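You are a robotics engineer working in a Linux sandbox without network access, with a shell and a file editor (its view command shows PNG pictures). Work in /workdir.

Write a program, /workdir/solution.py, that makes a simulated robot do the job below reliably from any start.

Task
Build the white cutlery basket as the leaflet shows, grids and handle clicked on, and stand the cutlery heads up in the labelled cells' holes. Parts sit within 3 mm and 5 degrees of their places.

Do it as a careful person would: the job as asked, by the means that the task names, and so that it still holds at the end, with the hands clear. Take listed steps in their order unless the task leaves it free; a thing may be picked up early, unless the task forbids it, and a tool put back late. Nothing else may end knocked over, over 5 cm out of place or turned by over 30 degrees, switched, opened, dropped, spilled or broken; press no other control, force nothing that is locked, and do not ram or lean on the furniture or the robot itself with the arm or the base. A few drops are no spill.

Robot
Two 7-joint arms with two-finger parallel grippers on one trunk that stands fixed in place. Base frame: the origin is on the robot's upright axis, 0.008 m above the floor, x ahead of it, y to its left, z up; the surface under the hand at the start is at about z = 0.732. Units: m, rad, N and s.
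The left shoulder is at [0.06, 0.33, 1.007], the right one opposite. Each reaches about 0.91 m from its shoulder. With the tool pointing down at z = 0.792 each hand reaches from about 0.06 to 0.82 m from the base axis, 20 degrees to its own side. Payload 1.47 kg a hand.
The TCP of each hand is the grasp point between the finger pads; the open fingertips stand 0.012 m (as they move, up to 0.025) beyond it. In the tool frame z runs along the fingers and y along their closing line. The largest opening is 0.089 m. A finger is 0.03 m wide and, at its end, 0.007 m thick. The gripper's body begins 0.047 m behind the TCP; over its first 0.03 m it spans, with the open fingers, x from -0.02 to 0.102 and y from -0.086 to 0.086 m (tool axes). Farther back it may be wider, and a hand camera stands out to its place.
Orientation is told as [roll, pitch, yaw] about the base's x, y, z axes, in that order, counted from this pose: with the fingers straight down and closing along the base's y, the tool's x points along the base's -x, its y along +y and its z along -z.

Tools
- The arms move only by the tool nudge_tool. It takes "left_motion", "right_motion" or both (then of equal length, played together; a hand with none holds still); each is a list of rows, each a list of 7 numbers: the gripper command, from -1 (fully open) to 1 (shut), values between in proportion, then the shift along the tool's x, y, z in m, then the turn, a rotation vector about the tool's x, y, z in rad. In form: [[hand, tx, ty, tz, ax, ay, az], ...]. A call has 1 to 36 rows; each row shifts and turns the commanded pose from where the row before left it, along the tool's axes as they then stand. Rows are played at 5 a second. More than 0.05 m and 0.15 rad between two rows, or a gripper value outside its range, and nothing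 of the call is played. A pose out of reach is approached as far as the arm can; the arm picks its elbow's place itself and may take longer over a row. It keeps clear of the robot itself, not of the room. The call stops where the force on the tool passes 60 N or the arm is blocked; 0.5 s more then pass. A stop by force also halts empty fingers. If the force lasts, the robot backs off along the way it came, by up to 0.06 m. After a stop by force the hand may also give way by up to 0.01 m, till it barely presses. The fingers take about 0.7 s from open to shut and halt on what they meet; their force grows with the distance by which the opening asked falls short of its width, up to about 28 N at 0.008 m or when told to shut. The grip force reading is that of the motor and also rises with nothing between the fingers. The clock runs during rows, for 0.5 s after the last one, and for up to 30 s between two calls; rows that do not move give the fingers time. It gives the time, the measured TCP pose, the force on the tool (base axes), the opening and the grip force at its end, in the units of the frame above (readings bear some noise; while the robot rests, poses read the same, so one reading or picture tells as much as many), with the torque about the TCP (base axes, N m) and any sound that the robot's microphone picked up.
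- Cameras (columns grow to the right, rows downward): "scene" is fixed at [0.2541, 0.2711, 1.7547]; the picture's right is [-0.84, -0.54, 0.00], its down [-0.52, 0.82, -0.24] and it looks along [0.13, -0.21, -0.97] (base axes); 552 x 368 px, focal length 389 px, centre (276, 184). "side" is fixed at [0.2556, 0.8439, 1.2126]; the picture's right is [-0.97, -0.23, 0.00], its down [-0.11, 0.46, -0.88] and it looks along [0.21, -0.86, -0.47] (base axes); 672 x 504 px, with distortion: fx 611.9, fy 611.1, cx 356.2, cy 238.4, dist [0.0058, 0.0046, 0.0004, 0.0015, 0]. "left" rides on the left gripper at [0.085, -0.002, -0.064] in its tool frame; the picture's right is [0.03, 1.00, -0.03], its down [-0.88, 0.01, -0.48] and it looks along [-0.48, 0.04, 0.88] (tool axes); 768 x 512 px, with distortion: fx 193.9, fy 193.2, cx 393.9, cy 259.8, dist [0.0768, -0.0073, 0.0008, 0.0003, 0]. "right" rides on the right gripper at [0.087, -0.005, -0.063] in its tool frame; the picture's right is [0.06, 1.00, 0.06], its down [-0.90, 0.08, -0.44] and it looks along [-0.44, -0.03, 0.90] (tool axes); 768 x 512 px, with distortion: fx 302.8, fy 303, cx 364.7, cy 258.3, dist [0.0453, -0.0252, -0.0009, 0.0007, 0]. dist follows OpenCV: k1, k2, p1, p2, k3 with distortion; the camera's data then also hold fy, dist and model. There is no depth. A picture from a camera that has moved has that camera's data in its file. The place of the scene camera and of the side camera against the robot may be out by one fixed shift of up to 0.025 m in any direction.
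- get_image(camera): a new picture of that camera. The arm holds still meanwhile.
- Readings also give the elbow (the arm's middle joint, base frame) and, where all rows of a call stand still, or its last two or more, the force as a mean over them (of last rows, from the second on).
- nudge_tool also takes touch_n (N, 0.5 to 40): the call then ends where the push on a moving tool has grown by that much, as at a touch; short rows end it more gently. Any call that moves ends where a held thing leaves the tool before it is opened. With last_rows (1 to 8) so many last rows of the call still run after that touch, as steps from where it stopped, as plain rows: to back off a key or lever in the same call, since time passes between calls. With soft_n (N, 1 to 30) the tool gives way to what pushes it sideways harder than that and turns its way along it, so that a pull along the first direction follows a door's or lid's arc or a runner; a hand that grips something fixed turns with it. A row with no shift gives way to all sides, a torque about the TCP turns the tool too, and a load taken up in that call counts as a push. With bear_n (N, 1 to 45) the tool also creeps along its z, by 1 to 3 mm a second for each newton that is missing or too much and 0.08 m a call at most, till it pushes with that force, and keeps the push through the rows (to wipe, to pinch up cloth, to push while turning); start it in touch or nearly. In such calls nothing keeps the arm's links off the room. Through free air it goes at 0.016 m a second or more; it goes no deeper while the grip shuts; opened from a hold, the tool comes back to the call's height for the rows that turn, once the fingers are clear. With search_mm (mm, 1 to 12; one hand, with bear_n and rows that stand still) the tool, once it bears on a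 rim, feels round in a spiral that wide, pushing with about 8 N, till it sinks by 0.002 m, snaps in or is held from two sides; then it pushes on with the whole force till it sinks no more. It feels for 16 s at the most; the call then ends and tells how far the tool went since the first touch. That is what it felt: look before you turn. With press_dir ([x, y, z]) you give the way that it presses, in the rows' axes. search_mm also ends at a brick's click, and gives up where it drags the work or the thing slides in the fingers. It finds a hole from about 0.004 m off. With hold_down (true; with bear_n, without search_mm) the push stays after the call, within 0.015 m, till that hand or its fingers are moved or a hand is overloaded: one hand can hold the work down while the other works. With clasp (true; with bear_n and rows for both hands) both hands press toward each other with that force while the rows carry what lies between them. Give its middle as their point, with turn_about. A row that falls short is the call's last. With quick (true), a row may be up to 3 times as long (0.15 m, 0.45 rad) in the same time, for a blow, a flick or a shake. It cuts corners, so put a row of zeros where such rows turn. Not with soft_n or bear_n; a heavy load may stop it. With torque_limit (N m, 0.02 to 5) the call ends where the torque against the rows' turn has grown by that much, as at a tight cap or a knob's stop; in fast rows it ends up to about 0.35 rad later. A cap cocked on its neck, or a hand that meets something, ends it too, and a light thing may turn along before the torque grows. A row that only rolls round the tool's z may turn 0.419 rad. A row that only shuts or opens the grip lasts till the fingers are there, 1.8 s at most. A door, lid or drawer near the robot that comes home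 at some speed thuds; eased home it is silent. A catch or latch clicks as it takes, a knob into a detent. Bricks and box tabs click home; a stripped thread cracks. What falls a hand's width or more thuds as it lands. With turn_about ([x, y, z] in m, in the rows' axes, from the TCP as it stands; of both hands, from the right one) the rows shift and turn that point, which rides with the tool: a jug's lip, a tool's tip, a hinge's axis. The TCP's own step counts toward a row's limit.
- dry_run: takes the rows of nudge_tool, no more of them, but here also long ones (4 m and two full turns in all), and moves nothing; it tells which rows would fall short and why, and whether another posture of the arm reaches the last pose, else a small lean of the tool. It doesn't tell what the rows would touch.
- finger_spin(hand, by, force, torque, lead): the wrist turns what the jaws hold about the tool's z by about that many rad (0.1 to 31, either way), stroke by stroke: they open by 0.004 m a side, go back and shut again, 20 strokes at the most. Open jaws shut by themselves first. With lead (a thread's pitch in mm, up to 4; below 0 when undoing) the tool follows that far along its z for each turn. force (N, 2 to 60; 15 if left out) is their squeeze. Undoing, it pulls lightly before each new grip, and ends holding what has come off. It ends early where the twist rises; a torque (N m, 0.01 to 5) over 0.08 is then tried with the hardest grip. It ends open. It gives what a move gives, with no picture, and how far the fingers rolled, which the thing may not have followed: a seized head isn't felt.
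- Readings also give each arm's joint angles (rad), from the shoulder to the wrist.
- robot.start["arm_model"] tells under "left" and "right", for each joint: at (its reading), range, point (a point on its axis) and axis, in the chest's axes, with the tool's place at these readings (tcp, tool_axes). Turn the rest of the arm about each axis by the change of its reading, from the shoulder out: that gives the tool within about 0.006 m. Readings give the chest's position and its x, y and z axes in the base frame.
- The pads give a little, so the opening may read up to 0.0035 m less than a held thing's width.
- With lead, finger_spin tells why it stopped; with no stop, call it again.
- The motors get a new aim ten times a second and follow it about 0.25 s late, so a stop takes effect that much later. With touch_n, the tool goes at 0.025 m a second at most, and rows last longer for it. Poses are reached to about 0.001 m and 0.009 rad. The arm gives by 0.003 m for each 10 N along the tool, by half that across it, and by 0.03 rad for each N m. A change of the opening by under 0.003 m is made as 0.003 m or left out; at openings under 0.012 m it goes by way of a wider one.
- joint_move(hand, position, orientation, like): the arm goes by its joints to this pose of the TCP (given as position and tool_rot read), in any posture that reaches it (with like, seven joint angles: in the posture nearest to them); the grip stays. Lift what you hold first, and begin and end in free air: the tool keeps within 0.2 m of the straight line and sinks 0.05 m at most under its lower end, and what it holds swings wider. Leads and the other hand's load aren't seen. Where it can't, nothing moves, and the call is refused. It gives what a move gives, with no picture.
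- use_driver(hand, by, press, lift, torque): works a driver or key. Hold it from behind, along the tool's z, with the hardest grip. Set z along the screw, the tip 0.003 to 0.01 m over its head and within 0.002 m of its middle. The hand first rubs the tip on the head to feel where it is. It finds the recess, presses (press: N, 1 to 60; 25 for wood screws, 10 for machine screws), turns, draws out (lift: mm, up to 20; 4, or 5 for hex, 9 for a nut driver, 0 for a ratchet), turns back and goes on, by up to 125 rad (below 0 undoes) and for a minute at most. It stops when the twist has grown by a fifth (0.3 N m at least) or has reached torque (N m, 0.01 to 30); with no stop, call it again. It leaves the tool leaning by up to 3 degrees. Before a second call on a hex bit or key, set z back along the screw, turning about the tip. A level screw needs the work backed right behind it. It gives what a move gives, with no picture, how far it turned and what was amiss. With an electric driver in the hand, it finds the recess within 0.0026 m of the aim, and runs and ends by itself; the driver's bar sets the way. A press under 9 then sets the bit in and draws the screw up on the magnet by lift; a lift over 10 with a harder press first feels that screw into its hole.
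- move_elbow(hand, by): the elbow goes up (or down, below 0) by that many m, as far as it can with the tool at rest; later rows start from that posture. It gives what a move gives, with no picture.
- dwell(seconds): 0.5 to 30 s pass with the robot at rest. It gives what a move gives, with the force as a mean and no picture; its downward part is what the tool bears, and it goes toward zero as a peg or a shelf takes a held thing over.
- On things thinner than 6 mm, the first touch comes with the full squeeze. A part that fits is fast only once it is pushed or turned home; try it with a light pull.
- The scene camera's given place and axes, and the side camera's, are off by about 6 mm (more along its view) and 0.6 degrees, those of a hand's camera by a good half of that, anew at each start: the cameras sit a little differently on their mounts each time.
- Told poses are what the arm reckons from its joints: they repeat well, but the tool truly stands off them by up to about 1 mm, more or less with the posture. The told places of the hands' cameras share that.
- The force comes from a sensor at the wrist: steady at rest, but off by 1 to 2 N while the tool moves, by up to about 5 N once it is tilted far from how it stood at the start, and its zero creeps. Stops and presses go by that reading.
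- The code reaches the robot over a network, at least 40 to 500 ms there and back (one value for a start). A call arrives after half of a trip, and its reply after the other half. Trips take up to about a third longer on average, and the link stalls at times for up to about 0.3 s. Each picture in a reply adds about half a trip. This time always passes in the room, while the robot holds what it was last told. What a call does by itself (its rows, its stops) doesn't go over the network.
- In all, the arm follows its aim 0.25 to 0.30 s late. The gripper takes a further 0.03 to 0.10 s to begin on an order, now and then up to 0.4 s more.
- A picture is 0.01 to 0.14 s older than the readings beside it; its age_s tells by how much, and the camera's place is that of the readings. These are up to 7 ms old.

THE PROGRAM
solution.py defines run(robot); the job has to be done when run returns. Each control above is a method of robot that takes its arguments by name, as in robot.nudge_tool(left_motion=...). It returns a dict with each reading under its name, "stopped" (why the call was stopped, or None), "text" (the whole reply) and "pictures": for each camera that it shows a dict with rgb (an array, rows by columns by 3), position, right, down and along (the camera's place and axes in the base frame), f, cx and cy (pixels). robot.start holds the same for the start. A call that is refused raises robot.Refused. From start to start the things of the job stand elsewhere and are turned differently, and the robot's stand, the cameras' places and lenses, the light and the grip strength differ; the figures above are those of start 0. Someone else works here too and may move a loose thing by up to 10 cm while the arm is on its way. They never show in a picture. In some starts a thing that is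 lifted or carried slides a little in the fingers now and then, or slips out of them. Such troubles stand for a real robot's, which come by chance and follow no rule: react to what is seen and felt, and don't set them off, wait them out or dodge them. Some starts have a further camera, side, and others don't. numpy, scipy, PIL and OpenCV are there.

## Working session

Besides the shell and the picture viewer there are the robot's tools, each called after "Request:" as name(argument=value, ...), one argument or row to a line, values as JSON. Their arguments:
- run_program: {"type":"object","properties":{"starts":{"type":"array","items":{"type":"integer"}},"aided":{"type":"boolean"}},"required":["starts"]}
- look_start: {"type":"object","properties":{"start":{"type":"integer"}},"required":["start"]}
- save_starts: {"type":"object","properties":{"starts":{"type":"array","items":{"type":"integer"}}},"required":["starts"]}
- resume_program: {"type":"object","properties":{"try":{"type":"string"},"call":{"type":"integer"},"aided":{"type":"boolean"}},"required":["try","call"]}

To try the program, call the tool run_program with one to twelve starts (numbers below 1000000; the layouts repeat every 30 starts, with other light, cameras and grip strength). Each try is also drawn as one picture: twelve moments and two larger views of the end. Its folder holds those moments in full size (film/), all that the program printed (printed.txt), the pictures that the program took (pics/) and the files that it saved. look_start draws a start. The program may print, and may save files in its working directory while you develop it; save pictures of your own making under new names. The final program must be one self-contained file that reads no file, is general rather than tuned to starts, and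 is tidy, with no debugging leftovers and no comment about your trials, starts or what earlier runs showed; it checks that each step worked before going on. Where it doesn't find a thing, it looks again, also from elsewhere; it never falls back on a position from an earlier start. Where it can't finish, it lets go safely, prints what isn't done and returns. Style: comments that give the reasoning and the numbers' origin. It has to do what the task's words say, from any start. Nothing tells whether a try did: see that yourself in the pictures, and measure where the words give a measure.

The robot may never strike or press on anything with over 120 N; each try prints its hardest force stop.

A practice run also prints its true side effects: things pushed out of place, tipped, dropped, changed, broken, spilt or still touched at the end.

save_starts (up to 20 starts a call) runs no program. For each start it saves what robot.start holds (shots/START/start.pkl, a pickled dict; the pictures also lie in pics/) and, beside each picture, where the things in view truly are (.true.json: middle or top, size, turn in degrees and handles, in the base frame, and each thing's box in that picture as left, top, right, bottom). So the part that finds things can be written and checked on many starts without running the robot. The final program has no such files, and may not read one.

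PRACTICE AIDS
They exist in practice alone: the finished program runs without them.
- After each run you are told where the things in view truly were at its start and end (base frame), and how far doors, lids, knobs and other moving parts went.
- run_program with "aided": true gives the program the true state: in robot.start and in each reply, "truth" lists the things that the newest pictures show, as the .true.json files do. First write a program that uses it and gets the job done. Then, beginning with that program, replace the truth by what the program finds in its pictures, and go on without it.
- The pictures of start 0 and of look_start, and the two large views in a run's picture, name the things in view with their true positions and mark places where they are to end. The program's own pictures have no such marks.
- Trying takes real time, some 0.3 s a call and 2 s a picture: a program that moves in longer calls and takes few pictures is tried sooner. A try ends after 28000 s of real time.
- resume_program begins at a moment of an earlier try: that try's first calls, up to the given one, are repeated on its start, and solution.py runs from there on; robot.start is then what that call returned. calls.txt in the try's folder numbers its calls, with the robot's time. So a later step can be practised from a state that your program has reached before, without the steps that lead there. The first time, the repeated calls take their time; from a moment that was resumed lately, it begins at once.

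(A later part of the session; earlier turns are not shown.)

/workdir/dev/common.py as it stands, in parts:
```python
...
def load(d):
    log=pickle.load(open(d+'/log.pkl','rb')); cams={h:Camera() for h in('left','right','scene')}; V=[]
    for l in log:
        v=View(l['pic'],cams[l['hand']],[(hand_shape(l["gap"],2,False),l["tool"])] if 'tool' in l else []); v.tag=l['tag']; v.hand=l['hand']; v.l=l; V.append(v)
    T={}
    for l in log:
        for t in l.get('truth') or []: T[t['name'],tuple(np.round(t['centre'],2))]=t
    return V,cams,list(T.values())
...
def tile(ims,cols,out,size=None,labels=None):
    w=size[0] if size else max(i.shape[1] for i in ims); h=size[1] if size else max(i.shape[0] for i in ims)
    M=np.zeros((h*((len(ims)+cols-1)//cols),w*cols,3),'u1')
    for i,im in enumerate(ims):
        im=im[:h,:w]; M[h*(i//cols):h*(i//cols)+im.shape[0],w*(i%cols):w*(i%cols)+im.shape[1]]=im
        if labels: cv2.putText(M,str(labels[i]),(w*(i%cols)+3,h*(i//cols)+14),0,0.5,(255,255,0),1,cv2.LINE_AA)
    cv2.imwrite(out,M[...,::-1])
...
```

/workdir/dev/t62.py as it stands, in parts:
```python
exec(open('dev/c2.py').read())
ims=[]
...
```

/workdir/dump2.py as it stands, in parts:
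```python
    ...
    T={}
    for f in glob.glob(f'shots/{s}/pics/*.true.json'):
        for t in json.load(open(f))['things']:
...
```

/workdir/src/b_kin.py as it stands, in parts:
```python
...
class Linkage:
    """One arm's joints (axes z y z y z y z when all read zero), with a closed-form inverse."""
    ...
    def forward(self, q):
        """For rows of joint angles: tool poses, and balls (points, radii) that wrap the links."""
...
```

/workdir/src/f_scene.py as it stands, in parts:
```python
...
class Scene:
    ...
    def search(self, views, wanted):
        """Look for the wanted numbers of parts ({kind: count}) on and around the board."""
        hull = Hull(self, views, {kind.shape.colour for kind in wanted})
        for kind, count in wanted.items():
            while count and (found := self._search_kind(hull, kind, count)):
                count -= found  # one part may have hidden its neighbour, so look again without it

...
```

Request:
run_program(
  starts=[305,300,303,306,307,308],
  aided=true,
)

```text
start 305: the program ran to its end; ended at 1130 s after 526 calls; force stops 0; side effects: none; picture: runs/043_start305/film.png
truly, at the start (base frame, m): grey divider middle [0.675, 0.257, 0.788], turned -97.0 degrees; grey divider middle [0.67, 0.213, 0.788], turned -97.0 degrees; blue fork middle [0.615, -0.131, 0.766], turned -97.0 degrees; blue fork middle [0.602, -0.242, 0.766], turned -97.0 degrees; red spoon middle [0.595, -0.278, 0.766], turned -97.0 degrees; red spoon middle [0.608, -0.168, 0.766], turned -97.0 degrees; yellow teaspoon middle [0.589, -0.203, 0.766], turned -97.0 degrees; yellow teaspoon middle [0.576, -0.314, 0.766], turned -97.0 degrees; teal grid middle [0.576, 0.345, 0.757], turned 43.0 degrees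; teal grid middle [0.515, 0.215, 0.757], turned -95.0 degrees; teal grid middle [0.722, 0.39, 0.757], turned 157.0 degrees; teal handle middle [0.764, 0.309, 0.799], turned 160.0 degrees; white cutlery basket middle [0.695, 0.032, 0.79], turned -97.0 degrees; cutlery basket board middle [0.648, 0.037, 0.753], turned -97.0 degrees
truly, at the end (base frame, m): grey divider middle [0.682, -0.01, 0.792], turned -97.0 degrees; grey divider middle [0.692, 0.076, 0.792], turned 83.0 degrees; blue fork middle [0.702, 0.139, 0.847], turned -97.0 degrees; blue fork middle [0.697, 0.098, 0.847], turned -97.0 degrees; red spoon middle [0.684, 0.013, 0.845], turned -97.0 degrees; red spoon middle [0.69, 0.054, 0.845], turned -97.0 degrees; yellow teaspoon middle [0.68, -0.031, 0.83], turned -97.0 degrees; yellow teaspoon middle [0.674, -0.074, 0.83], turned -97.0 degrees; teal grid middle [0.688, 0.033, 0.835], turned -97.0 degrees; teal grid middle [0.677, -0.053, 0.835], turned -97.0 degrees; teal grid middle [0.698, 0.119, 0.835], turned 83.0 degrees; teal handle middle [0.721, 0.029, 0.847], turned 83.0 degrees
The basket is built and the cutlery stands in it.

start 300: the program ran to its end; ended at 1252 s after 597 calls; force stops 0; side effects: none; picture: runs/043_start300/film.png
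truly, at the start (base frame, m): grey divider middle [0.427, 0.234, 0.781], turned -92.0 degrees; grey divider middle [0.425, 0.191, 0.781], turned -92.0 degrees; blue fork middle [0.399, -0.142, 0.76], turned -92.0 degrees; blue fork middle [0.395, -0.249, 0.76], turned -92.0 degrees; red spoon middle [0.391, -0.285, 0.76], turned -92.0 degrees; red spoon middle [0.396, -0.178, 0.76], turned -92.0 degrees; yellow teaspoon middle [0.38, -0.213, 0.76], turned -92.0 degrees; yellow teaspoon middle [0.375, -0.32, 0.76], turned -92.0 degrees; teal grid middle [0.298, 0.372, 0.752], turned 137.0 degrees; teal grid middle [0.334, 0.148, 0.752], turned 74.0 degrees; teal grid middle [0.467, 0.33, 0.752], turned 8.0 degrees; teal handle middle [0.543, 0.259, 0.792], turned 50.0 degrees; white cutlery basket middle [0.463, 0.02, 0.783], turned -92.0 degrees; cutlery basket board middle [0.418, 0.021, 0.748], turned -92.0 degrees
truly, at the end (base frame, m): grey divider middle [0.458, 0.061, 0.785], turned -93.0 degrees; grey divider middle [0.454, -0.022, 0.785], turned 88.0 degrees; blue fork middle [0.461, 0.082, 0.838], turned -92.0 degrees; blue fork middle [0.462, 0.122, 0.838], turned -93.0 degrees; red spoon middle [0.455, -0.001, 0.836], turned -93.0 degrees; red spoon middle [0.456, 0.041, 0.836], turned -93.0 degrees; yellow teaspoon middle [0.452, -0.043, 0.821], turned -93.0 degrees; yellow teaspoon middle [0.45, -0.084, 0.821], turned -93.0 degrees; teal grid middle [0.453, -0.063, 0.826], turned -93.0 degrees; teal grid middle [0.46, 0.103, 0.826], turned 87.0 degrees; teal grid middle [0.456, 0.02, 0.826], turned 87.0 degrees; teal handle middle [0.488, 0.018, 0.838], turned 87.0 degrees; white cutlery basket middle [0.463, 0.019, 0.783], turned -93.0 degrees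; cutlery basket board middle [0.419, 0.021, 0.748], turned -92.0 degrees
The basket is built and the cutlery stands in it.

start 303: the program ran to its end; ended at 1099 s after 572 calls; force stops 0; side effects: none; picture: runs/043_start303/film.png
truly, at the start (base frame, m): grey divider middle [0.416, 0.283, 0.781], turned -85.0 degrees; grey divider middle [0.42, 0.239, 0.781], turned -85.0 degrees; blue fork middle [0.435, -0.111, 0.759], turned -85.0 degrees; blue fork middle [0.444, -0.222, 0.759], turned -85.0 degrees; red spoon middle [0.445, -0.26, 0.759], turned -85.0 degrees; red spoon middle [0.436, -0.148, 0.759], turned -85.0 degrees; yellow teaspoon middle [0.424, -0.186, 0.759], turned -85.0 degrees; yellow teaspoon middle [0.447, -0.299, 0.759], turned -86.0 degrees; teal grid middle [0.318, 0.407, 0.751], turned -84.0 degrees; teal grid middle [0.305, -0.006, 0.751], turned 128.0 degrees; teal grid middle [0.415, 0.42, 0.751], turned 39.0 degrees; teal handle middle [0.52, 0.358, 0.793], turned -176.0 degrees; white cutlery basket middle [0.481, 0.066, 0.784], turned -85.0 degrees; cutlery basket board middle [0.434, 0.062, 0.747], turned -85.0 degrees; basket leaflet middle [0.744, 0.015, 0.863], turned -83.0 degrees
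truly, at the end (base frame, m): grey divider middle [0.478, 0.021, 0.785], turned -85.0 degrees; grey divider middle [0.471, 0.108, 0.785], turned -85.0 degrees; blue fork middle [0.466, 0.172, 0.841], turned -85.0 degrees; blue fork middle [0.47, 0.13, 0.841], turned -85.0 degrees; red spoon middle [0.471, 0.085, 0.839], turned -85.0 degrees; red spoon middle [0.476, 0.043, 0.839], turned -86.0 degrees; yellow teaspoon middle [0.478, -0.003, 0.824], turned -85.0 degrees; yellow teaspoon middle [0.483, -0.043, 0.824], turned -85.0 degrees; teal grid middle [0.474, 0.065, 0.829], turned 95.0 degrees; teal grid middle [0.481, -0.022, 0.829], turned 94.0 degrees; teal grid middle [0.467, 0.151, 0.829], turned 95.0 degrees; teal handle middle [0.507, 0.067, 0.841], turned 95.0 degrees; white cutlery basket middle [0.481, 0.065, 0.784], turned -85.0 degrees
The basket is built and the cutlery stands in it.

start 306: the program ran to its end; ended at 1158 s after 610 calls; force stops 0; side effects: none; picture: runs/043_start306/film.png
truly, at the start (base frame, m): grey divider middle [0.514, 0.272, 0.795], turned -90.0 degrees; grey divider middle [0.514, 0.228, 0.795], turned -90.0 degrees; blue fork middle [0.503, -0.119, 0.773], turned -90.0 degrees; blue fork middle [0.504, -0.23, 0.773], turned -90.0 degrees; red spoon middle [0.503, -0.267, 0.773], turned -90.0 degrees; red spoon middle [0.502, -0.156, 0.773], turned -90.0 degrees; yellow teaspoon middle [0.487, -0.193, 0.773], turned -90.0 degrees; yellow teaspoon middle [0.488, -0.304, 0.773], turned -90.0 degrees; teal grid middle [0.451, 0.321, 0.765], turned -49.0 degrees; teal grid middle [0.395, 0.067, 0.765], turned 159.0 degrees; teal grid middle [0.555, 0.41, 0.765], turned 32.0 degrees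; teal handle middle [0.62, 0.342, 0.806], turned 152.0 degrees; white cutlery basket middle [0.562, 0.052, 0.798], turned -90.0 degrees; cutlery basket board middle [0.515, 0.052, 0.761], turned -90.0 degrees; basket leaflet middle [0.814, 0.124, 0.877], turned -83.0 degrees
truly, at the end (base frame, m): grey divider middle [0.554, 0.095, 0.799], turned 90.0 degrees; grey divider middle [0.555, 0.008, 0.799], turned -90.0 degrees; blue fork middle [0.555, 0.158, 0.854], turned -90.0 degrees; blue fork middle [0.555, 0.116, 0.854], turned -90.0 degrees; red spoon middle [0.554, 0.031, 0.852], turned -90.0 degrees; red spoon middle [0.553, 0.073, 0.852], turned -90.0 degrees; yellow teaspoon middle [0.555, -0.015, 0.837], turned -90.0 degrees; yellow teaspoon middle [0.555, -0.054, 0.837], turned -90.0 degrees; teal grid middle [0.555, 0.051, 0.842], turned 90.0 degrees; teal grid middle [0.554, 0.138, 0.842], turned -90.0 degrees; teal grid middle [0.556, -0.035, 0.842], turned -90.0 degrees; teal handle middle [0.588, 0.052, 0.854], turned 90.0 degrees
The basket is built and the cutlery stands in it.

start 307: the program ran to its end; ended at 1228 s after 595 calls; force stops 0; side effects: none; picture: runs/043_start307/film.png
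truly, at the start (base frame, m): grey divider middle [0.529, 0.217, 0.794], turned -98.0 degrees; grey divider middle [0.523, 0.189, 0.794], turned -94.0 degrees; blue fork middle [0.485, -0.139, 0.773], turned -94.0 degrees; blue fork middle [0.477, -0.244, 0.773], turned -94.0 degrees; red spoon middle [0.473, -0.279, 0.773], turned -94.0 degrees; red spoon middle [0.481, -0.174, 0.773], turned -94.0 degrees; yellow teaspoon middle [0.464, -0.208, 0.773], turned -94.0 degrees; yellow teaspoon middle [0.468, -0.315, 0.773], turned -96.0 degrees; teal grid middle [0.422, 0.407, 0.762], turned 103.0 degrees; teal grid middle [0.413, 0.253, 0.765], turned 106.0 degrees; teal grid middle [0.552, 0.316, 0.765], turned 66.0 degrees; teal handle middle [0.622, 0.27, 0.805], turned -134.0 degrees; white cutlery basket middle [0.554, 0.018, 0.796], turned -94.0 degrees; cutlery basket board middle [0.51, 0.022, 0.762], turned -94.0 degrees
truly, at the end (base frame, m): grey divider middle [0.545, -0.022, 0.798], turned -94.0 degrees; grey divider middle [0.551, 0.059, 0.798], turned -94.0 degrees; blue fork middle [0.557, 0.12, 0.85], turned -94.0 degrees; blue fork middle [0.554, 0.082, 0.85], turned -94.0 degrees; red spoon middle [0.546, 0.0, 0.848], turned -95.0 degrees; red spoon middle [0.549, 0.039, 0.848], turned -94.0 degrees; yellow teaspoon middle [0.542, -0.043, 0.834], turned -94.0 degrees; yellow teaspoon middle [0.539, -0.083, 0.834], turned -95.0 degrees; teal grid middle [0.554, 0.1, 0.838], turned 86.0 degrees; teal grid middle [0.548, 0.018, 0.838], turned 86.0 degrees; teal grid middle [0.541, -0.063, 0.838], turned 86.0 degrees; teal handle middle [0.579, 0.016, 0.85], turned -95.0 degrees; white cutlery basket middle [0.555, 0.018, 0.796], turned -94.0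 degrees; cutlery basket board middle [0.51, 0.021, 0.762], turned -94.0 degrees
The basket is built and the cutlery stands in it.

start 308: the program ran to its end; ended at 1070 s after 515 calls; force stops 0; side effects: none; picture: runs/043_start308/film.png
truly, at the start (base frame, m): grey divider middle [0.435, 0.181, 0.783], turned -94.0 degrees; grey divider middle [0.432, 0.14, 0.783], turned -94.0 degrees; blue fork middle [0.396, -0.191, 0.762], turned -94.0 degrees; blue fork middle [0.389, -0.297, 0.762], turned -94.0 degrees; red spoon middle [0.384, -0.332, 0.762], turned -94.0 degrees; red spoon middle [0.392, -0.226, 0.762], turned -94.0 degrees; yellow teaspoon middle [0.375, -0.261, 0.762], turned -94.0 degrees; yellow teaspoon middle [0.367, -0.367, 0.762], turned -94.0 degrees; teal grid middle [0.364, 0.314, 0.754], turned -175.0 degrees; teal grid middle [0.29, 0.119, 0.754], turned -66.0 degrees; teal grid middle [0.471, 0.289, 0.754], turned 166.0 degrees; teal handle middle [0.525, 0.224, 0.793], turned -179.0 degrees; white cutlery basket middle [0.464, -0.032, 0.785], turned -94.0 degrees; cutlery basket board middle [0.42, -0.029, 0.75], turned -94.0 degrees; basket leaflet middle [0.736, 0.0, 0.867], turned -101.0 degrees
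truly, at the end (base frame, m): grey divider middle [0.461, 0.009, 0.786], turned 86.0 degrees; grey divider middle [0.454, -0.073, 0.786], turned 86.0 degrees; blue fork middle [0.465, 0.07, 0.839], turned -94.0 degrees; blue fork middle [0.463, 0.029, 0.839], turned -94.0 degrees; red spoon middle [0.458, -0.011, 0.837], turned -94.0 degrees; red spoon middle [0.455, -0.052, 0.837], turned -94.0 degrees; yellow teaspoon middle [0.45, -0.132, 0.823], turned -94.0 degrees; yellow teaspoon middle [0.453, -0.093, 0.823], turned -94.0 degrees; teal grid middle [0.458, -0.032, 0.828], turned -94.0 degrees; teal grid middle [0.464, 0.05, 0.828], turned 86.0 degrees; teal grid middle [0.452, -0.114, 0.828], turned 86.0 degrees; teal handle middle [0.489, -0.034, 0.839], turned -94.0 degrees; white cutlery basket middle [0.465, -0.033, 0.785], turned -94.0 degrees; cutlery basket board middle [0.42, -0.029, 0.75], turned -94.0 degrees
The basket is built and the cutlery stands in it.
```

```bash
cd /workdir; grep -H "TROUBLE\|DRAG\|push_home\|!!" runs/043*/trace.txt | grep -v "'snap'" | cut -c6-170; ls runs/043_start308/im | head -8; ls shots | wc -l; ls shots/3/pics; python3 - <<'E'
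import json,glob
from PIL import Image
ims=[]
for f in sorted(glob.glob('shots/*/pics/*.true.json')):
    d=json.load(open(f)); d=d if isinstance(d,list) else d.get('things',d)
    for t in d:
        if 'leaflet' in t['name']:
            b=t['box']; 
            ims.append(((b[2]-b[0])*(b[3]-b[1]),f,b))
ims.sort(reverse=True); print(len(ims),ims[:3])
E
```

```text
043_start300/trace.txt:166 320s push_home grid True
043_start300/trace.txt:219 419s push_home grid True
043_start300/trace.txt:275 525s push_home grid True
043_start303/trace.txt:14 23s !! posture differs [-0.52  0.01  1.51  2.3  -0.81  0.66  1.6 ] [-0.127, -0.003, 1.114, 2.309, -0.784, 0.641, 1.585]
043_start303/trace.txt:474 940s TROUBLE no free way for the left hand yellow 62:24/49:28; yellow 47:23/31:25;
043_start303/trace.txt:526 1050s TROUBLE no free way for the left hand yellow 57:39/50:30; yellow 49:39/34:26;
043_start305/trace.txt:477 1010s !! posture differs [ 0.81  0.04 -0.03  2.34 -1.92  1.26  2.44] [0.513, 0.04, 0.276, 2.346, -1.923, 1.265, 2.436]
043_start306/trace.txt:115 198s !! posture differs [ 0.78  0.01 -0.21  1.75  0.    1.38 -2.56] [-0.284, 0.023, 0.866, 1.742, -0.014, 1.391, -2.55]
043_start306/trace.txt:178 312s push_home grid True
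043_start306/trace.txt:234 405s push_home grid True
043_start306/trace.txt:290 503s push_home grid True
043_start306/trace.txt:324 562s !! posture differs [ 0.55 -0.02 -0.04  2.3  -0.09  0.9   0.56] [0.147, -0.016, 0.36, 2.293, -0.084, 0.901, 0.555]
043_start306/trace.txt:498 940s !! posture differs [ 0.43 -0.03 -0.06  2.16 -0.09  1.05 -2.74] [0.747, -0.035, -0.384, 2.162, -0.101, 1.045, -2.731]
043_start307/trace.txt:106 207s !! posture differs [ 0.96  0.02 -0.35  1.75  0.01  1.38  0.54] [0.466, 0.021, 0.159, 1.745, -0.003, 1.377, 0.548]
043_start307/trace.txt:148 286s !! posture differs [ 0.55  0.03 -0.12  2.02  0.    1.09 -1.22] [0.236, 0.033, 0.195, 2.021, -0.003, 1.087, -1.213]
043_start307/trace.txt:261 506s push_home grid True
043_start307/trace.txt:302 580s TROUBLE no free way for the left hand
005_left.png
006_right.png
009_right.png
012_right.png
015_right.png
018_right.png
021_right.png
024_right.png
50
000_left.json
000_left.png
000_left.true.json
000_right.json
000_right.png
000_right.true.json
000_scene.json
000_scene.png
000_scene.true.json
000_side.json
000_side.png
000_side.true.json
64 [(148454, 'shots/0/pics/000_right.true.json', [450, 262, 848, 635]), (118594, 'shots/23/pics/000_right.true.json', [447, 269, 841, 570]), (107316, 'shots/29/pics/000_left.true.json', [80, 230, 476, 501])]
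```

View /workdir/runs/043_start305/film.png

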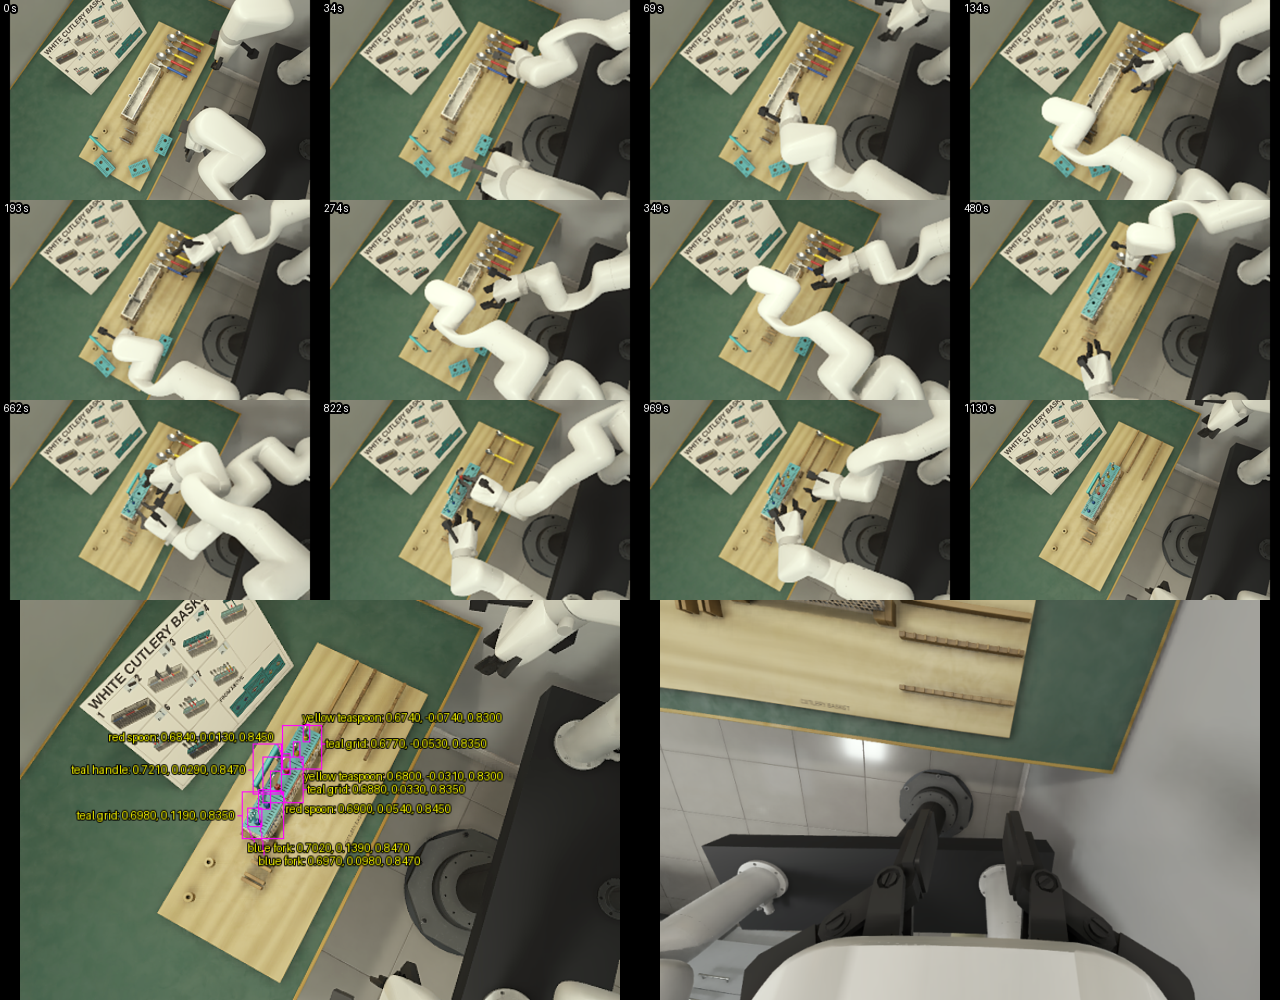

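```bash
cd /workdir; grep -h " press\|push_home" runs/043_start30[06]/trace.txt | cut -c1-330 | head -12; awk '$1>=466 && $1<=480' runs/043_start303/trace.txt | cut -c1-170; cat > dev/t63.py <<'E'
exec(open('dev/c2.py').read())
import json
ims=[]
for s in range(40):
    best=None
    for f in glob.glob(f'shots/{s}/pics/*.true.json'):
        d=json.load(open(f)); d=d if isinstance(d,list) else d.get('things',d)
        for t in d:
            if 'leaflet' in t['name']:
                im=cv2.imread(f.replace('.true.json','.png')); b=t['box']; h,w=im.shape[:2]
                if b[0]>-15 and b[1]>-15 and b[2]<w+15 and b[3]<h+15 and ('scene' in f or 'side' in f):
                    a=(b[2]-b[0])*(b[3]-b[1])
                    if not best or a>best[0]: best=(a,im[max(b[1],0):b[3],max(b[0],0):b[2],::-1])
    if best: ims.append(best)
ims.sort(key=lambda x:-x[0]); print(len(ims))
tile([cv2.resize(i,(330,300),interpolation=cv2.INTER_CUBIC) for a,i in ims[:12]],4,'v/a.png',(330,300))
E
python3 dev/t63.py
```

```text
146 284s  press 3.9[-2.  2.  9.] 3.8[-3.  2. 14.] 3.8[-4.  3. 19.] 3.6[-4.  4. 24.] 3.3[-3.  1. 26.] -0.1[-0. -0. 20.] 0.1[0. 0. 1.]
165 319s  press 5.4[-0.  0.  5.] 5.2[-2.  2. 11.] 5.2[-2.  2. 15.] 5.1[-2.  2. 20.] 5.0[-3.  3. 24.] 4.9[-4.  2. 29.] 4.9[-4.  2. 30.] 4.2[-2.  2. 28.]* 4.5[ 0. -0.  0.]*
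166 320s push_home grid True
199 384s  press 4.3[-3.  2.  8.] 4.3[-3.  3. 13.] 4.2[-4.  3. 17.] 4.4[-4.  3. 22.] 4.3[-4.  4. 26.] 4.1[-3.  3. 26.] -0.2[-2.  2. 20.] 0.2[-0.  0.  1.]
218 418s  press 5.5[-0.  0.  5.] 5.4[-2.  2. 10.] 5.4[-3.  2. 15.] 5.4[-3.  3. 19.] 5.3[-4.  3. 24.] 5.2[-3.  3. 27.] 5.2[-3.  3. 28.] 4.5[-3.  4. 26.]* 4.8[0. 0. 1.]*
219 419s push_home grid True
255 490s  press 4.4[-2.  2.  7.] 4.3[-2.  2. 12.] 4.3[-3.  2. 15.] 4.2[-3.  2. 20.] 4.1[-3.  2. 23.] 3.7[-3.  3. 27.] 3.4[-4.  4. 26.] -2.7[ 0. -2. 16.] -2.6[-1.  0.  1.]
274 523s  press 5.8[0. 1. 5.] 5.7[-2.  2.  9.] 5.7[-2.  2. 13.] 5.6[-2.  1. 17.] 5.5[-4.  3. 22.] 5.5[-2.  3. 26.] 5.5[-3.  2. 26.] 4.5[-4.  3. 25.]* 4.8[-0. -0.  1.]*
275 525s push_home grid True
302 574s  press 4.4[-1.  1.  5.] 3.5[-1.  2.  8.]* 3.6[-0.  0.  1.]*
158 281s  press 3.8[-2.  1.  7.] 3.7[-1.  1. 11.] 3.6[-3.  2. 16.] 3.5[-1.  1. 20.] 3.3[-1.  1. 22.] -0.6[-1. -0. 22.] -0.2[ 0. -0.  1.]
177 311s  press 5.7[-1.  1.  5.] 5.7[-2.  2. 10.] 5.6[-3.  2. 14.] 5.5[-3.  2. 18.] 5.4[-6.  2. 23.] 5.4[-5.  3. 27.] 5.4[-4.  1. 27.] 4.4[-5.  2. 26.]* 4.6[0. 0. 3.]*
467 931s REFUSED joint_move left  [-0.7  -1.19  1.61  2.11  0.5   0.93  2.32] [ 0.38 -0.04  0.91]
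469 933s REFUSED joint_move left  [-0.7  -1.19  1.61  2.11  0.5   0.93  2.32] [ 0.38 -0.04  0.91]
469 933s REFUSED joint_move left  [-0.53 -1.01  1.41  2.06  0.43  0.98  2.33] [ 0.34 -0.09  1.01]
470 936s REFUSED joint_move left  [-0.85 -1.21  1.66  1.95  0.5   0.95  2.32] [ 0.41 -0.07  0.91]
470 936s REFUSED joint_move left  [-0.45 -1.1   1.3   2.11  0.44  1.01  2.29] [ 0.33 -0.07  1.04]
472 938s REFUSED joint_move left  [-0.45 -1.1   1.3   2.11  0.44  1.01  2.29] [ 0.33 -0.07  1.04]
472 938s REFUSED joint_move left  [-0.34 -1.07  1.21  2.15  0.42  1.03  2.29] [ 0.31 -0.06  1.06]
472 938s REFUSED joint_move left  [-0.8  -1.2   1.59  1.92  0.48  1.04  2.32] [ 0.39 -0.08  0.94]
472 938s REFUSED joint_move left  [-0.52 -1.12  1.36  2.06  0.44  1.04  2.3 ] [ 0.34 -0.08  1.02]
472 938s REFUSED joint_move left  [-0.38 -1.09  1.24  2.13  0.42  1.04  2.29] [ 0.31 -0.06  1.05]
474 940s REFUSED joint_move left  [-0.38 -1.09  1.24  2.13  0.42  1.04  2.29] [ 0.31 -0.06  1.05]
474 940s REFUSED joint_move left  [-0.74 -1.17  1.57  2.04  0.47  0.98  2.3 ] [ 0.39 -0.05  0.94]
474 940s REFUSED joint_move left  [-0.53 -1.12  1.38  2.1   0.44  1.01  2.29] [ 0.35 -0.06  1.01]
474 940s REFUSED joint_move left  [-0.42 -1.09  1.28  2.13  0.43  1.03  2.29] [ 0.32 -0.06  1.04]
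474 940s REFUSED joint_move left  [-0.36 -1.08  1.23  2.14  0.42  1.04  2.29] [ 0.31 -0.06  1.05]
474 940s TROUBLE no free way for the left hand yellow 62:24/49:28; yellow 47:23/31:25;
474 940s square True [5.5]
476 940s  reg 95:358/92:398 [-0.15  0.35 -0.08] [-0.3  0.1  0. ] [ 0.2 -0.2  0.1]
476 940s locate teaspoon [-0.5 -0.8 -0.8] [ 1.9 -1.5 -1.7] 72:29 ('true', 0, 0) cpu 1.86
476 940s PLAN teaspoon right cost 1.5 at [-136.1 -359.3   18. ] tilt90 yaw-176 open 27.54 to [   0.  -108.3    3.8] tilt0 yaw-175 h 59.0 cpu 3.01
476 940s  park left
14
```

View /workdir/v/a.png

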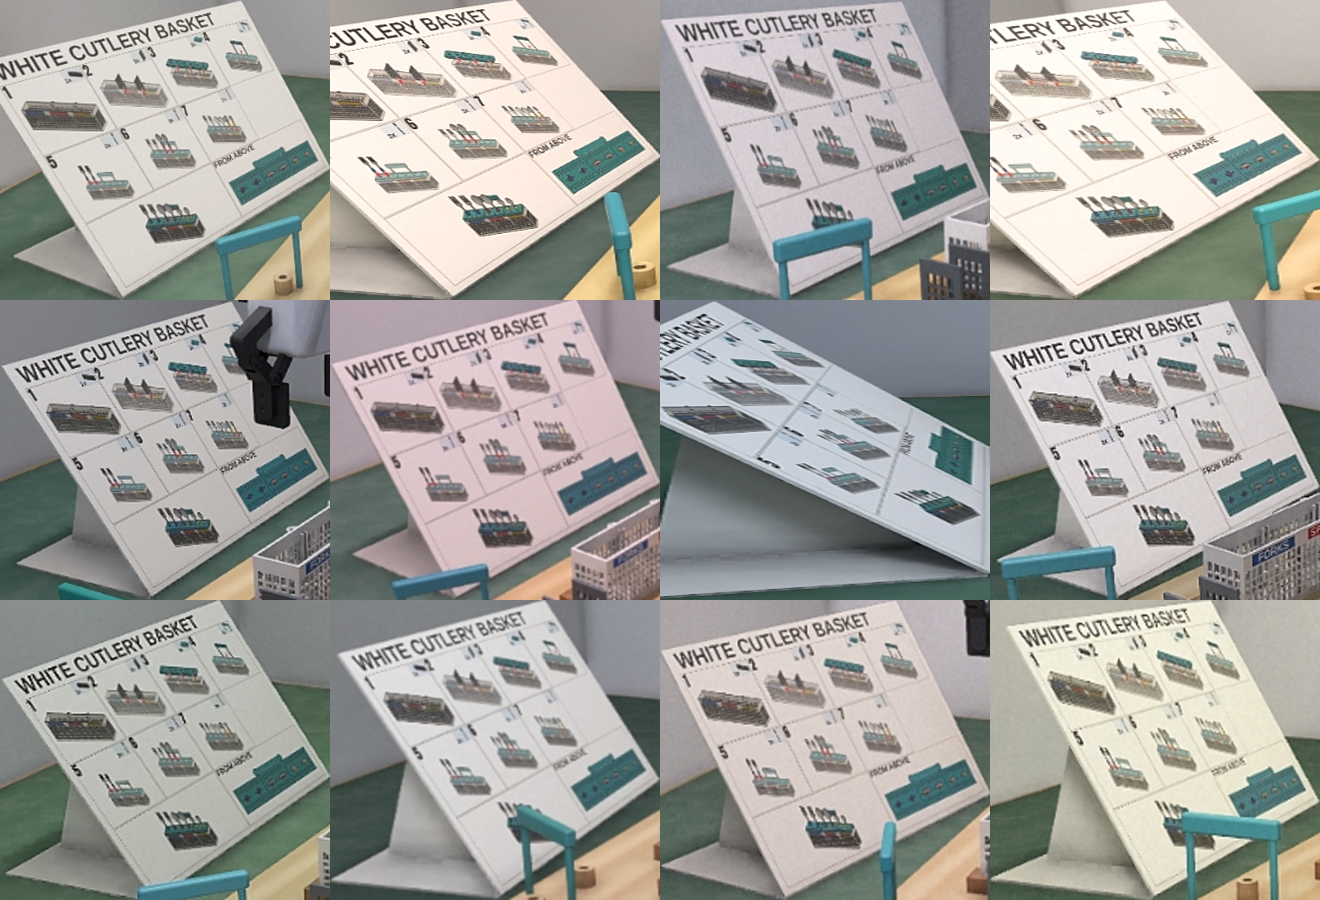

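```bash
cd /workdir; cat > dev/t64.py <<'E'
exec(open('dev/c2.py').read())
import re,pickle
st=pickle.load(open('shots/0/start.pkl','rb'))
L={n:Linkage(st['arm_model'][n],np.array(st['chest position'])) for n in ('left','right')}
seen=set()
for f in sorted(glob.glob('runs/03[3-9]*/trace.txt')+glob.glob('runs/04*/trace.txt')):
    last=-99
    for l in open(f):
        m=re.search(r'^(\d+) .*REFUSED joint_move (\w+) .*?\[(.*?)\] \[(.*?)\]',l)
        if m and int(m.group(1))>last+12:
            last=int(m.group(1))
            q=np.array(m.group(3).split(),float); T,b,r=L[m.group(2)].forward(q)
            print(f.split('/')[1],m.group(1),m.group(2),q,'elbow',b[0,0],'b1',b[0,1],'wrist',b[0,4])
E
python3 dev/t64.py | tail -30
```

```text
037_start10 191 right [-0.55 -0.92  0.6   3.04  1.54  1.27 -2.48] elbow [-0.1  -0.2   1.22] b1 [-0.11 -0.28  1.26] wrist [ 0.21 -0.31  1.09]
037_start10 246 left [-0.72 -1.13  0.9   3.01  1.37  0.78 -0.9 ] elbow [-0.1   0.13  1.16] b1 [-0.09  0.06  1.09] wrist [0.21 0.28 1.09]
037_start2 174 left [-0.92 -1.32  0.92  2.81  1.31  1.47 -2.24] elbow [-0.07  0.09  1.11] b1 [-0.04  0.03  1.03] wrist [0.24 0.25 1.14]
037_start7 53 left [-0.66 -1.32  1.02  2.96  1.36  0.92 -0.66] elbow [-0.13  0.12  1.11] b1 [-0.12  0.07  1.02] wrist [0.2  0.23 1.1 ]
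038_start304 524 right [ 0.47  0.45 -0.28  1.76 -1.16  1.15  1.26] elbow [ 0.22 -0.26  1.25] b1 [ 0.24 -0.36  1.26] wrist [ 0.54 -0.21  1.11]
038_start309 452 right [ 0.4   0.41 -0.16  1.64 -0.97  1.07  1.11] elbow [ 0.21 -0.27  1.26] b1 [ 0.24 -0.37  1.26] wrist [ 0.55 -0.19  1.17]
038_start314 403 right [ 0.77 -0.11 -0.06  2.34 -2.16  0.95 -0.72] elbow [ 0.08 -0.32  1.3 ] b1 [ 0.14 -0.39  1.3 ] wrist [ 0.32 -0.11  1.16]
038_start320 511 right [ 0.59 -0.21  0.01  2.43 -2.41  0.79 -0.56] elbow [ 0.05 -0.33  1.3 ] b1 [ 0.11 -0.42  1.3 ] wrist [ 0.32 -0.15  1.16]
038_start325 207 left [ 0.28  0.38  0.06  1.54  0.65  1.15 -1.6 ] elbow [0.21 0.28 1.26] b1 [0.18 0.19 1.26] wrist [0.54 0.17 1.22]
038_start325 239 left [ 0.75  0.12 -0.04  2.27 -2.21  0.76  2.54] elbow [0.13 0.27 1.29] b1 [0.06 0.2  1.29] wrist [0.35 0.08 1.09]
039_start301 245 right [ 0.58 -0.71 -0.31  2.52  0.13  2.11  0.58] elbow [-0.06 -0.43  1.26] b1 [-0.03 -0.52  1.24] wrist [ 0.27 -0.31  1.25]
042_start302 450 right [ 1.5   0.57  0.2   1.99 -1.39  1.82  2.58] elbow [ 0.06 -0.13  1.23] b1 [ 0.16 -0.12  1.22] wrist [0.01 0.12 0.99]
042_start302 593 left [-0.76 -1.23  1.46  2.08  0.85  1.1   1.98] elbow [-0.1   0.1   1.11] b1 [-0.12  0.07  1.02] wrist [ 0.2  -0.07  1.11]
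042_start305 220 left [-0.56 -1.22  1.15  2.91  1.4   0.78 -0.5 ] elbow [-0.14  0.15  1.13] b1 [-0.15  0.1   1.04] wrist [0.2  0.2  1.08]
042_start305 403 right [ 1.48 -0.03 -0.64  2.28 -1.2   0.72  1.84] elbow [ 0.09 -0.3   1.3 ] b1 [ 0.17 -0.37  1.3 ] wrist [ 0.3  -0.06  1.14]
042_start313 291 left [0.27 0.32 0.04 1.55 0.87 1.18 1.52] elbow [0.2  0.29 1.27] b1 [0.17 0.19 1.27] wrist [0.53 0.18 1.24]
042_start313 578 left [-0.94 -1.2   1.66  2.34  2.64  0.43 -1.  ] elbow [-0.06  0.08  1.11] b1 [-0.09  0.05  1.02] wrist [0.28 0.03 1.02]
042_start317 312 right [ 1.73  0.52 -0.28  2.09 -1.42  1.5   2.58] elbow [ 0.04 -0.14  1.24] b1 [ 0.14 -0.15  1.25] wrist [0.1  0.1  0.99]
042_start317 357 right [ 1.75  0.62 -0.18  1.9  -1.18  1.73  2.52] elbow [ 0.03 -0.12  1.22] b1 [ 0.13 -0.12  1.23] wrist [0.05 0.15 0.99]
042_start317 390 left [-0.62 -1.22  1.59  2.05  0.35  1.29  2.32] elbow [-0.13  0.13  1.11] b1 [-0.16  0.11  1.01] wrist [ 0.13 -0.1   1.07]
042_start324 380 right [ 1.    0.31 -0.    2.22 -1.97  1.16  2.58] elbow [ 0.14 -0.21  1.27] b1 [ 0.22 -0.27  1.27] wrist [0.28 0.01 1.03]
042_start324 485 right [ 0.58 -0.32  0.03  2.57 -2.5   0.78 -0.48] elbow [ 0.02 -0.35  1.3 ] b1 [ 0.08 -0.43  1.3 ] wrist [ 0.28 -0.17  1.15]
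043_start300 322 right [ 1.77  0.51 -0.16  2.08 -1.45  1.56  2.58] elbow [ 0.03 -0.14  1.24] b1 [ 0.13 -0.14  1.25] wrist [0.04 0.1  0.99]
043_start303 467 left [-0.7  -1.19  1.61  2.11  0.5   0.93  2.32] elbow [-0.11  0.11  1.11] b1 [-0.15  0.09  1.02] wrist [ 0.17 -0.08  1.06]
043_start303 519 left [-0.63 -1.17  1.61  2.14  0.46  0.95  2.38] elbow [-0.13  0.13  1.12] b1 [-0.16  0.11  1.03] wrist [ 0.15 -0.08  1.06]
043_start306 27 right [-0.55 -1.29  1.08  2.9   1.28  0.85 -0.44] elbow [-0.15 -0.15  1.11] b1 [-0.15 -0.2   1.2 ] wrist [ 0.2 -0.2  1.1]
043_start306 60 left [-0.61 -1.31  0.93  2.99  1.25  0.88 -0.64] elbow [-0.14  0.14  1.11] b1 [-0.12  0.08  1.04] wrist [0.19 0.25 1.1 ]
043_start307 53 left [-0.71 -1.25  0.99  2.94  1.36  0.88 -0.72] elbow [-0.12  0.12  1.13] b1 [-0.1   0.06  1.05] wrist [0.21 0.24 1.1 ]
043_start307 123 right [-0.63 -1.23  1.52  2.54  2.38  0.65 -0.54] elbow [-0.13 -0.13  1.11] b1 [-0.11 -0.15  1.2 ] wrist [ 0.21 -0.05  1.04]
043_start308 473 right [ 0.38  0.42  1.27  2.64 -1.39  2.05  2.88] elbow [ 0.17 -0.23  1.27] b1 [ 0.26 -0.23  1.23] wrist [ 0.04 -0.04  1.  ]
```

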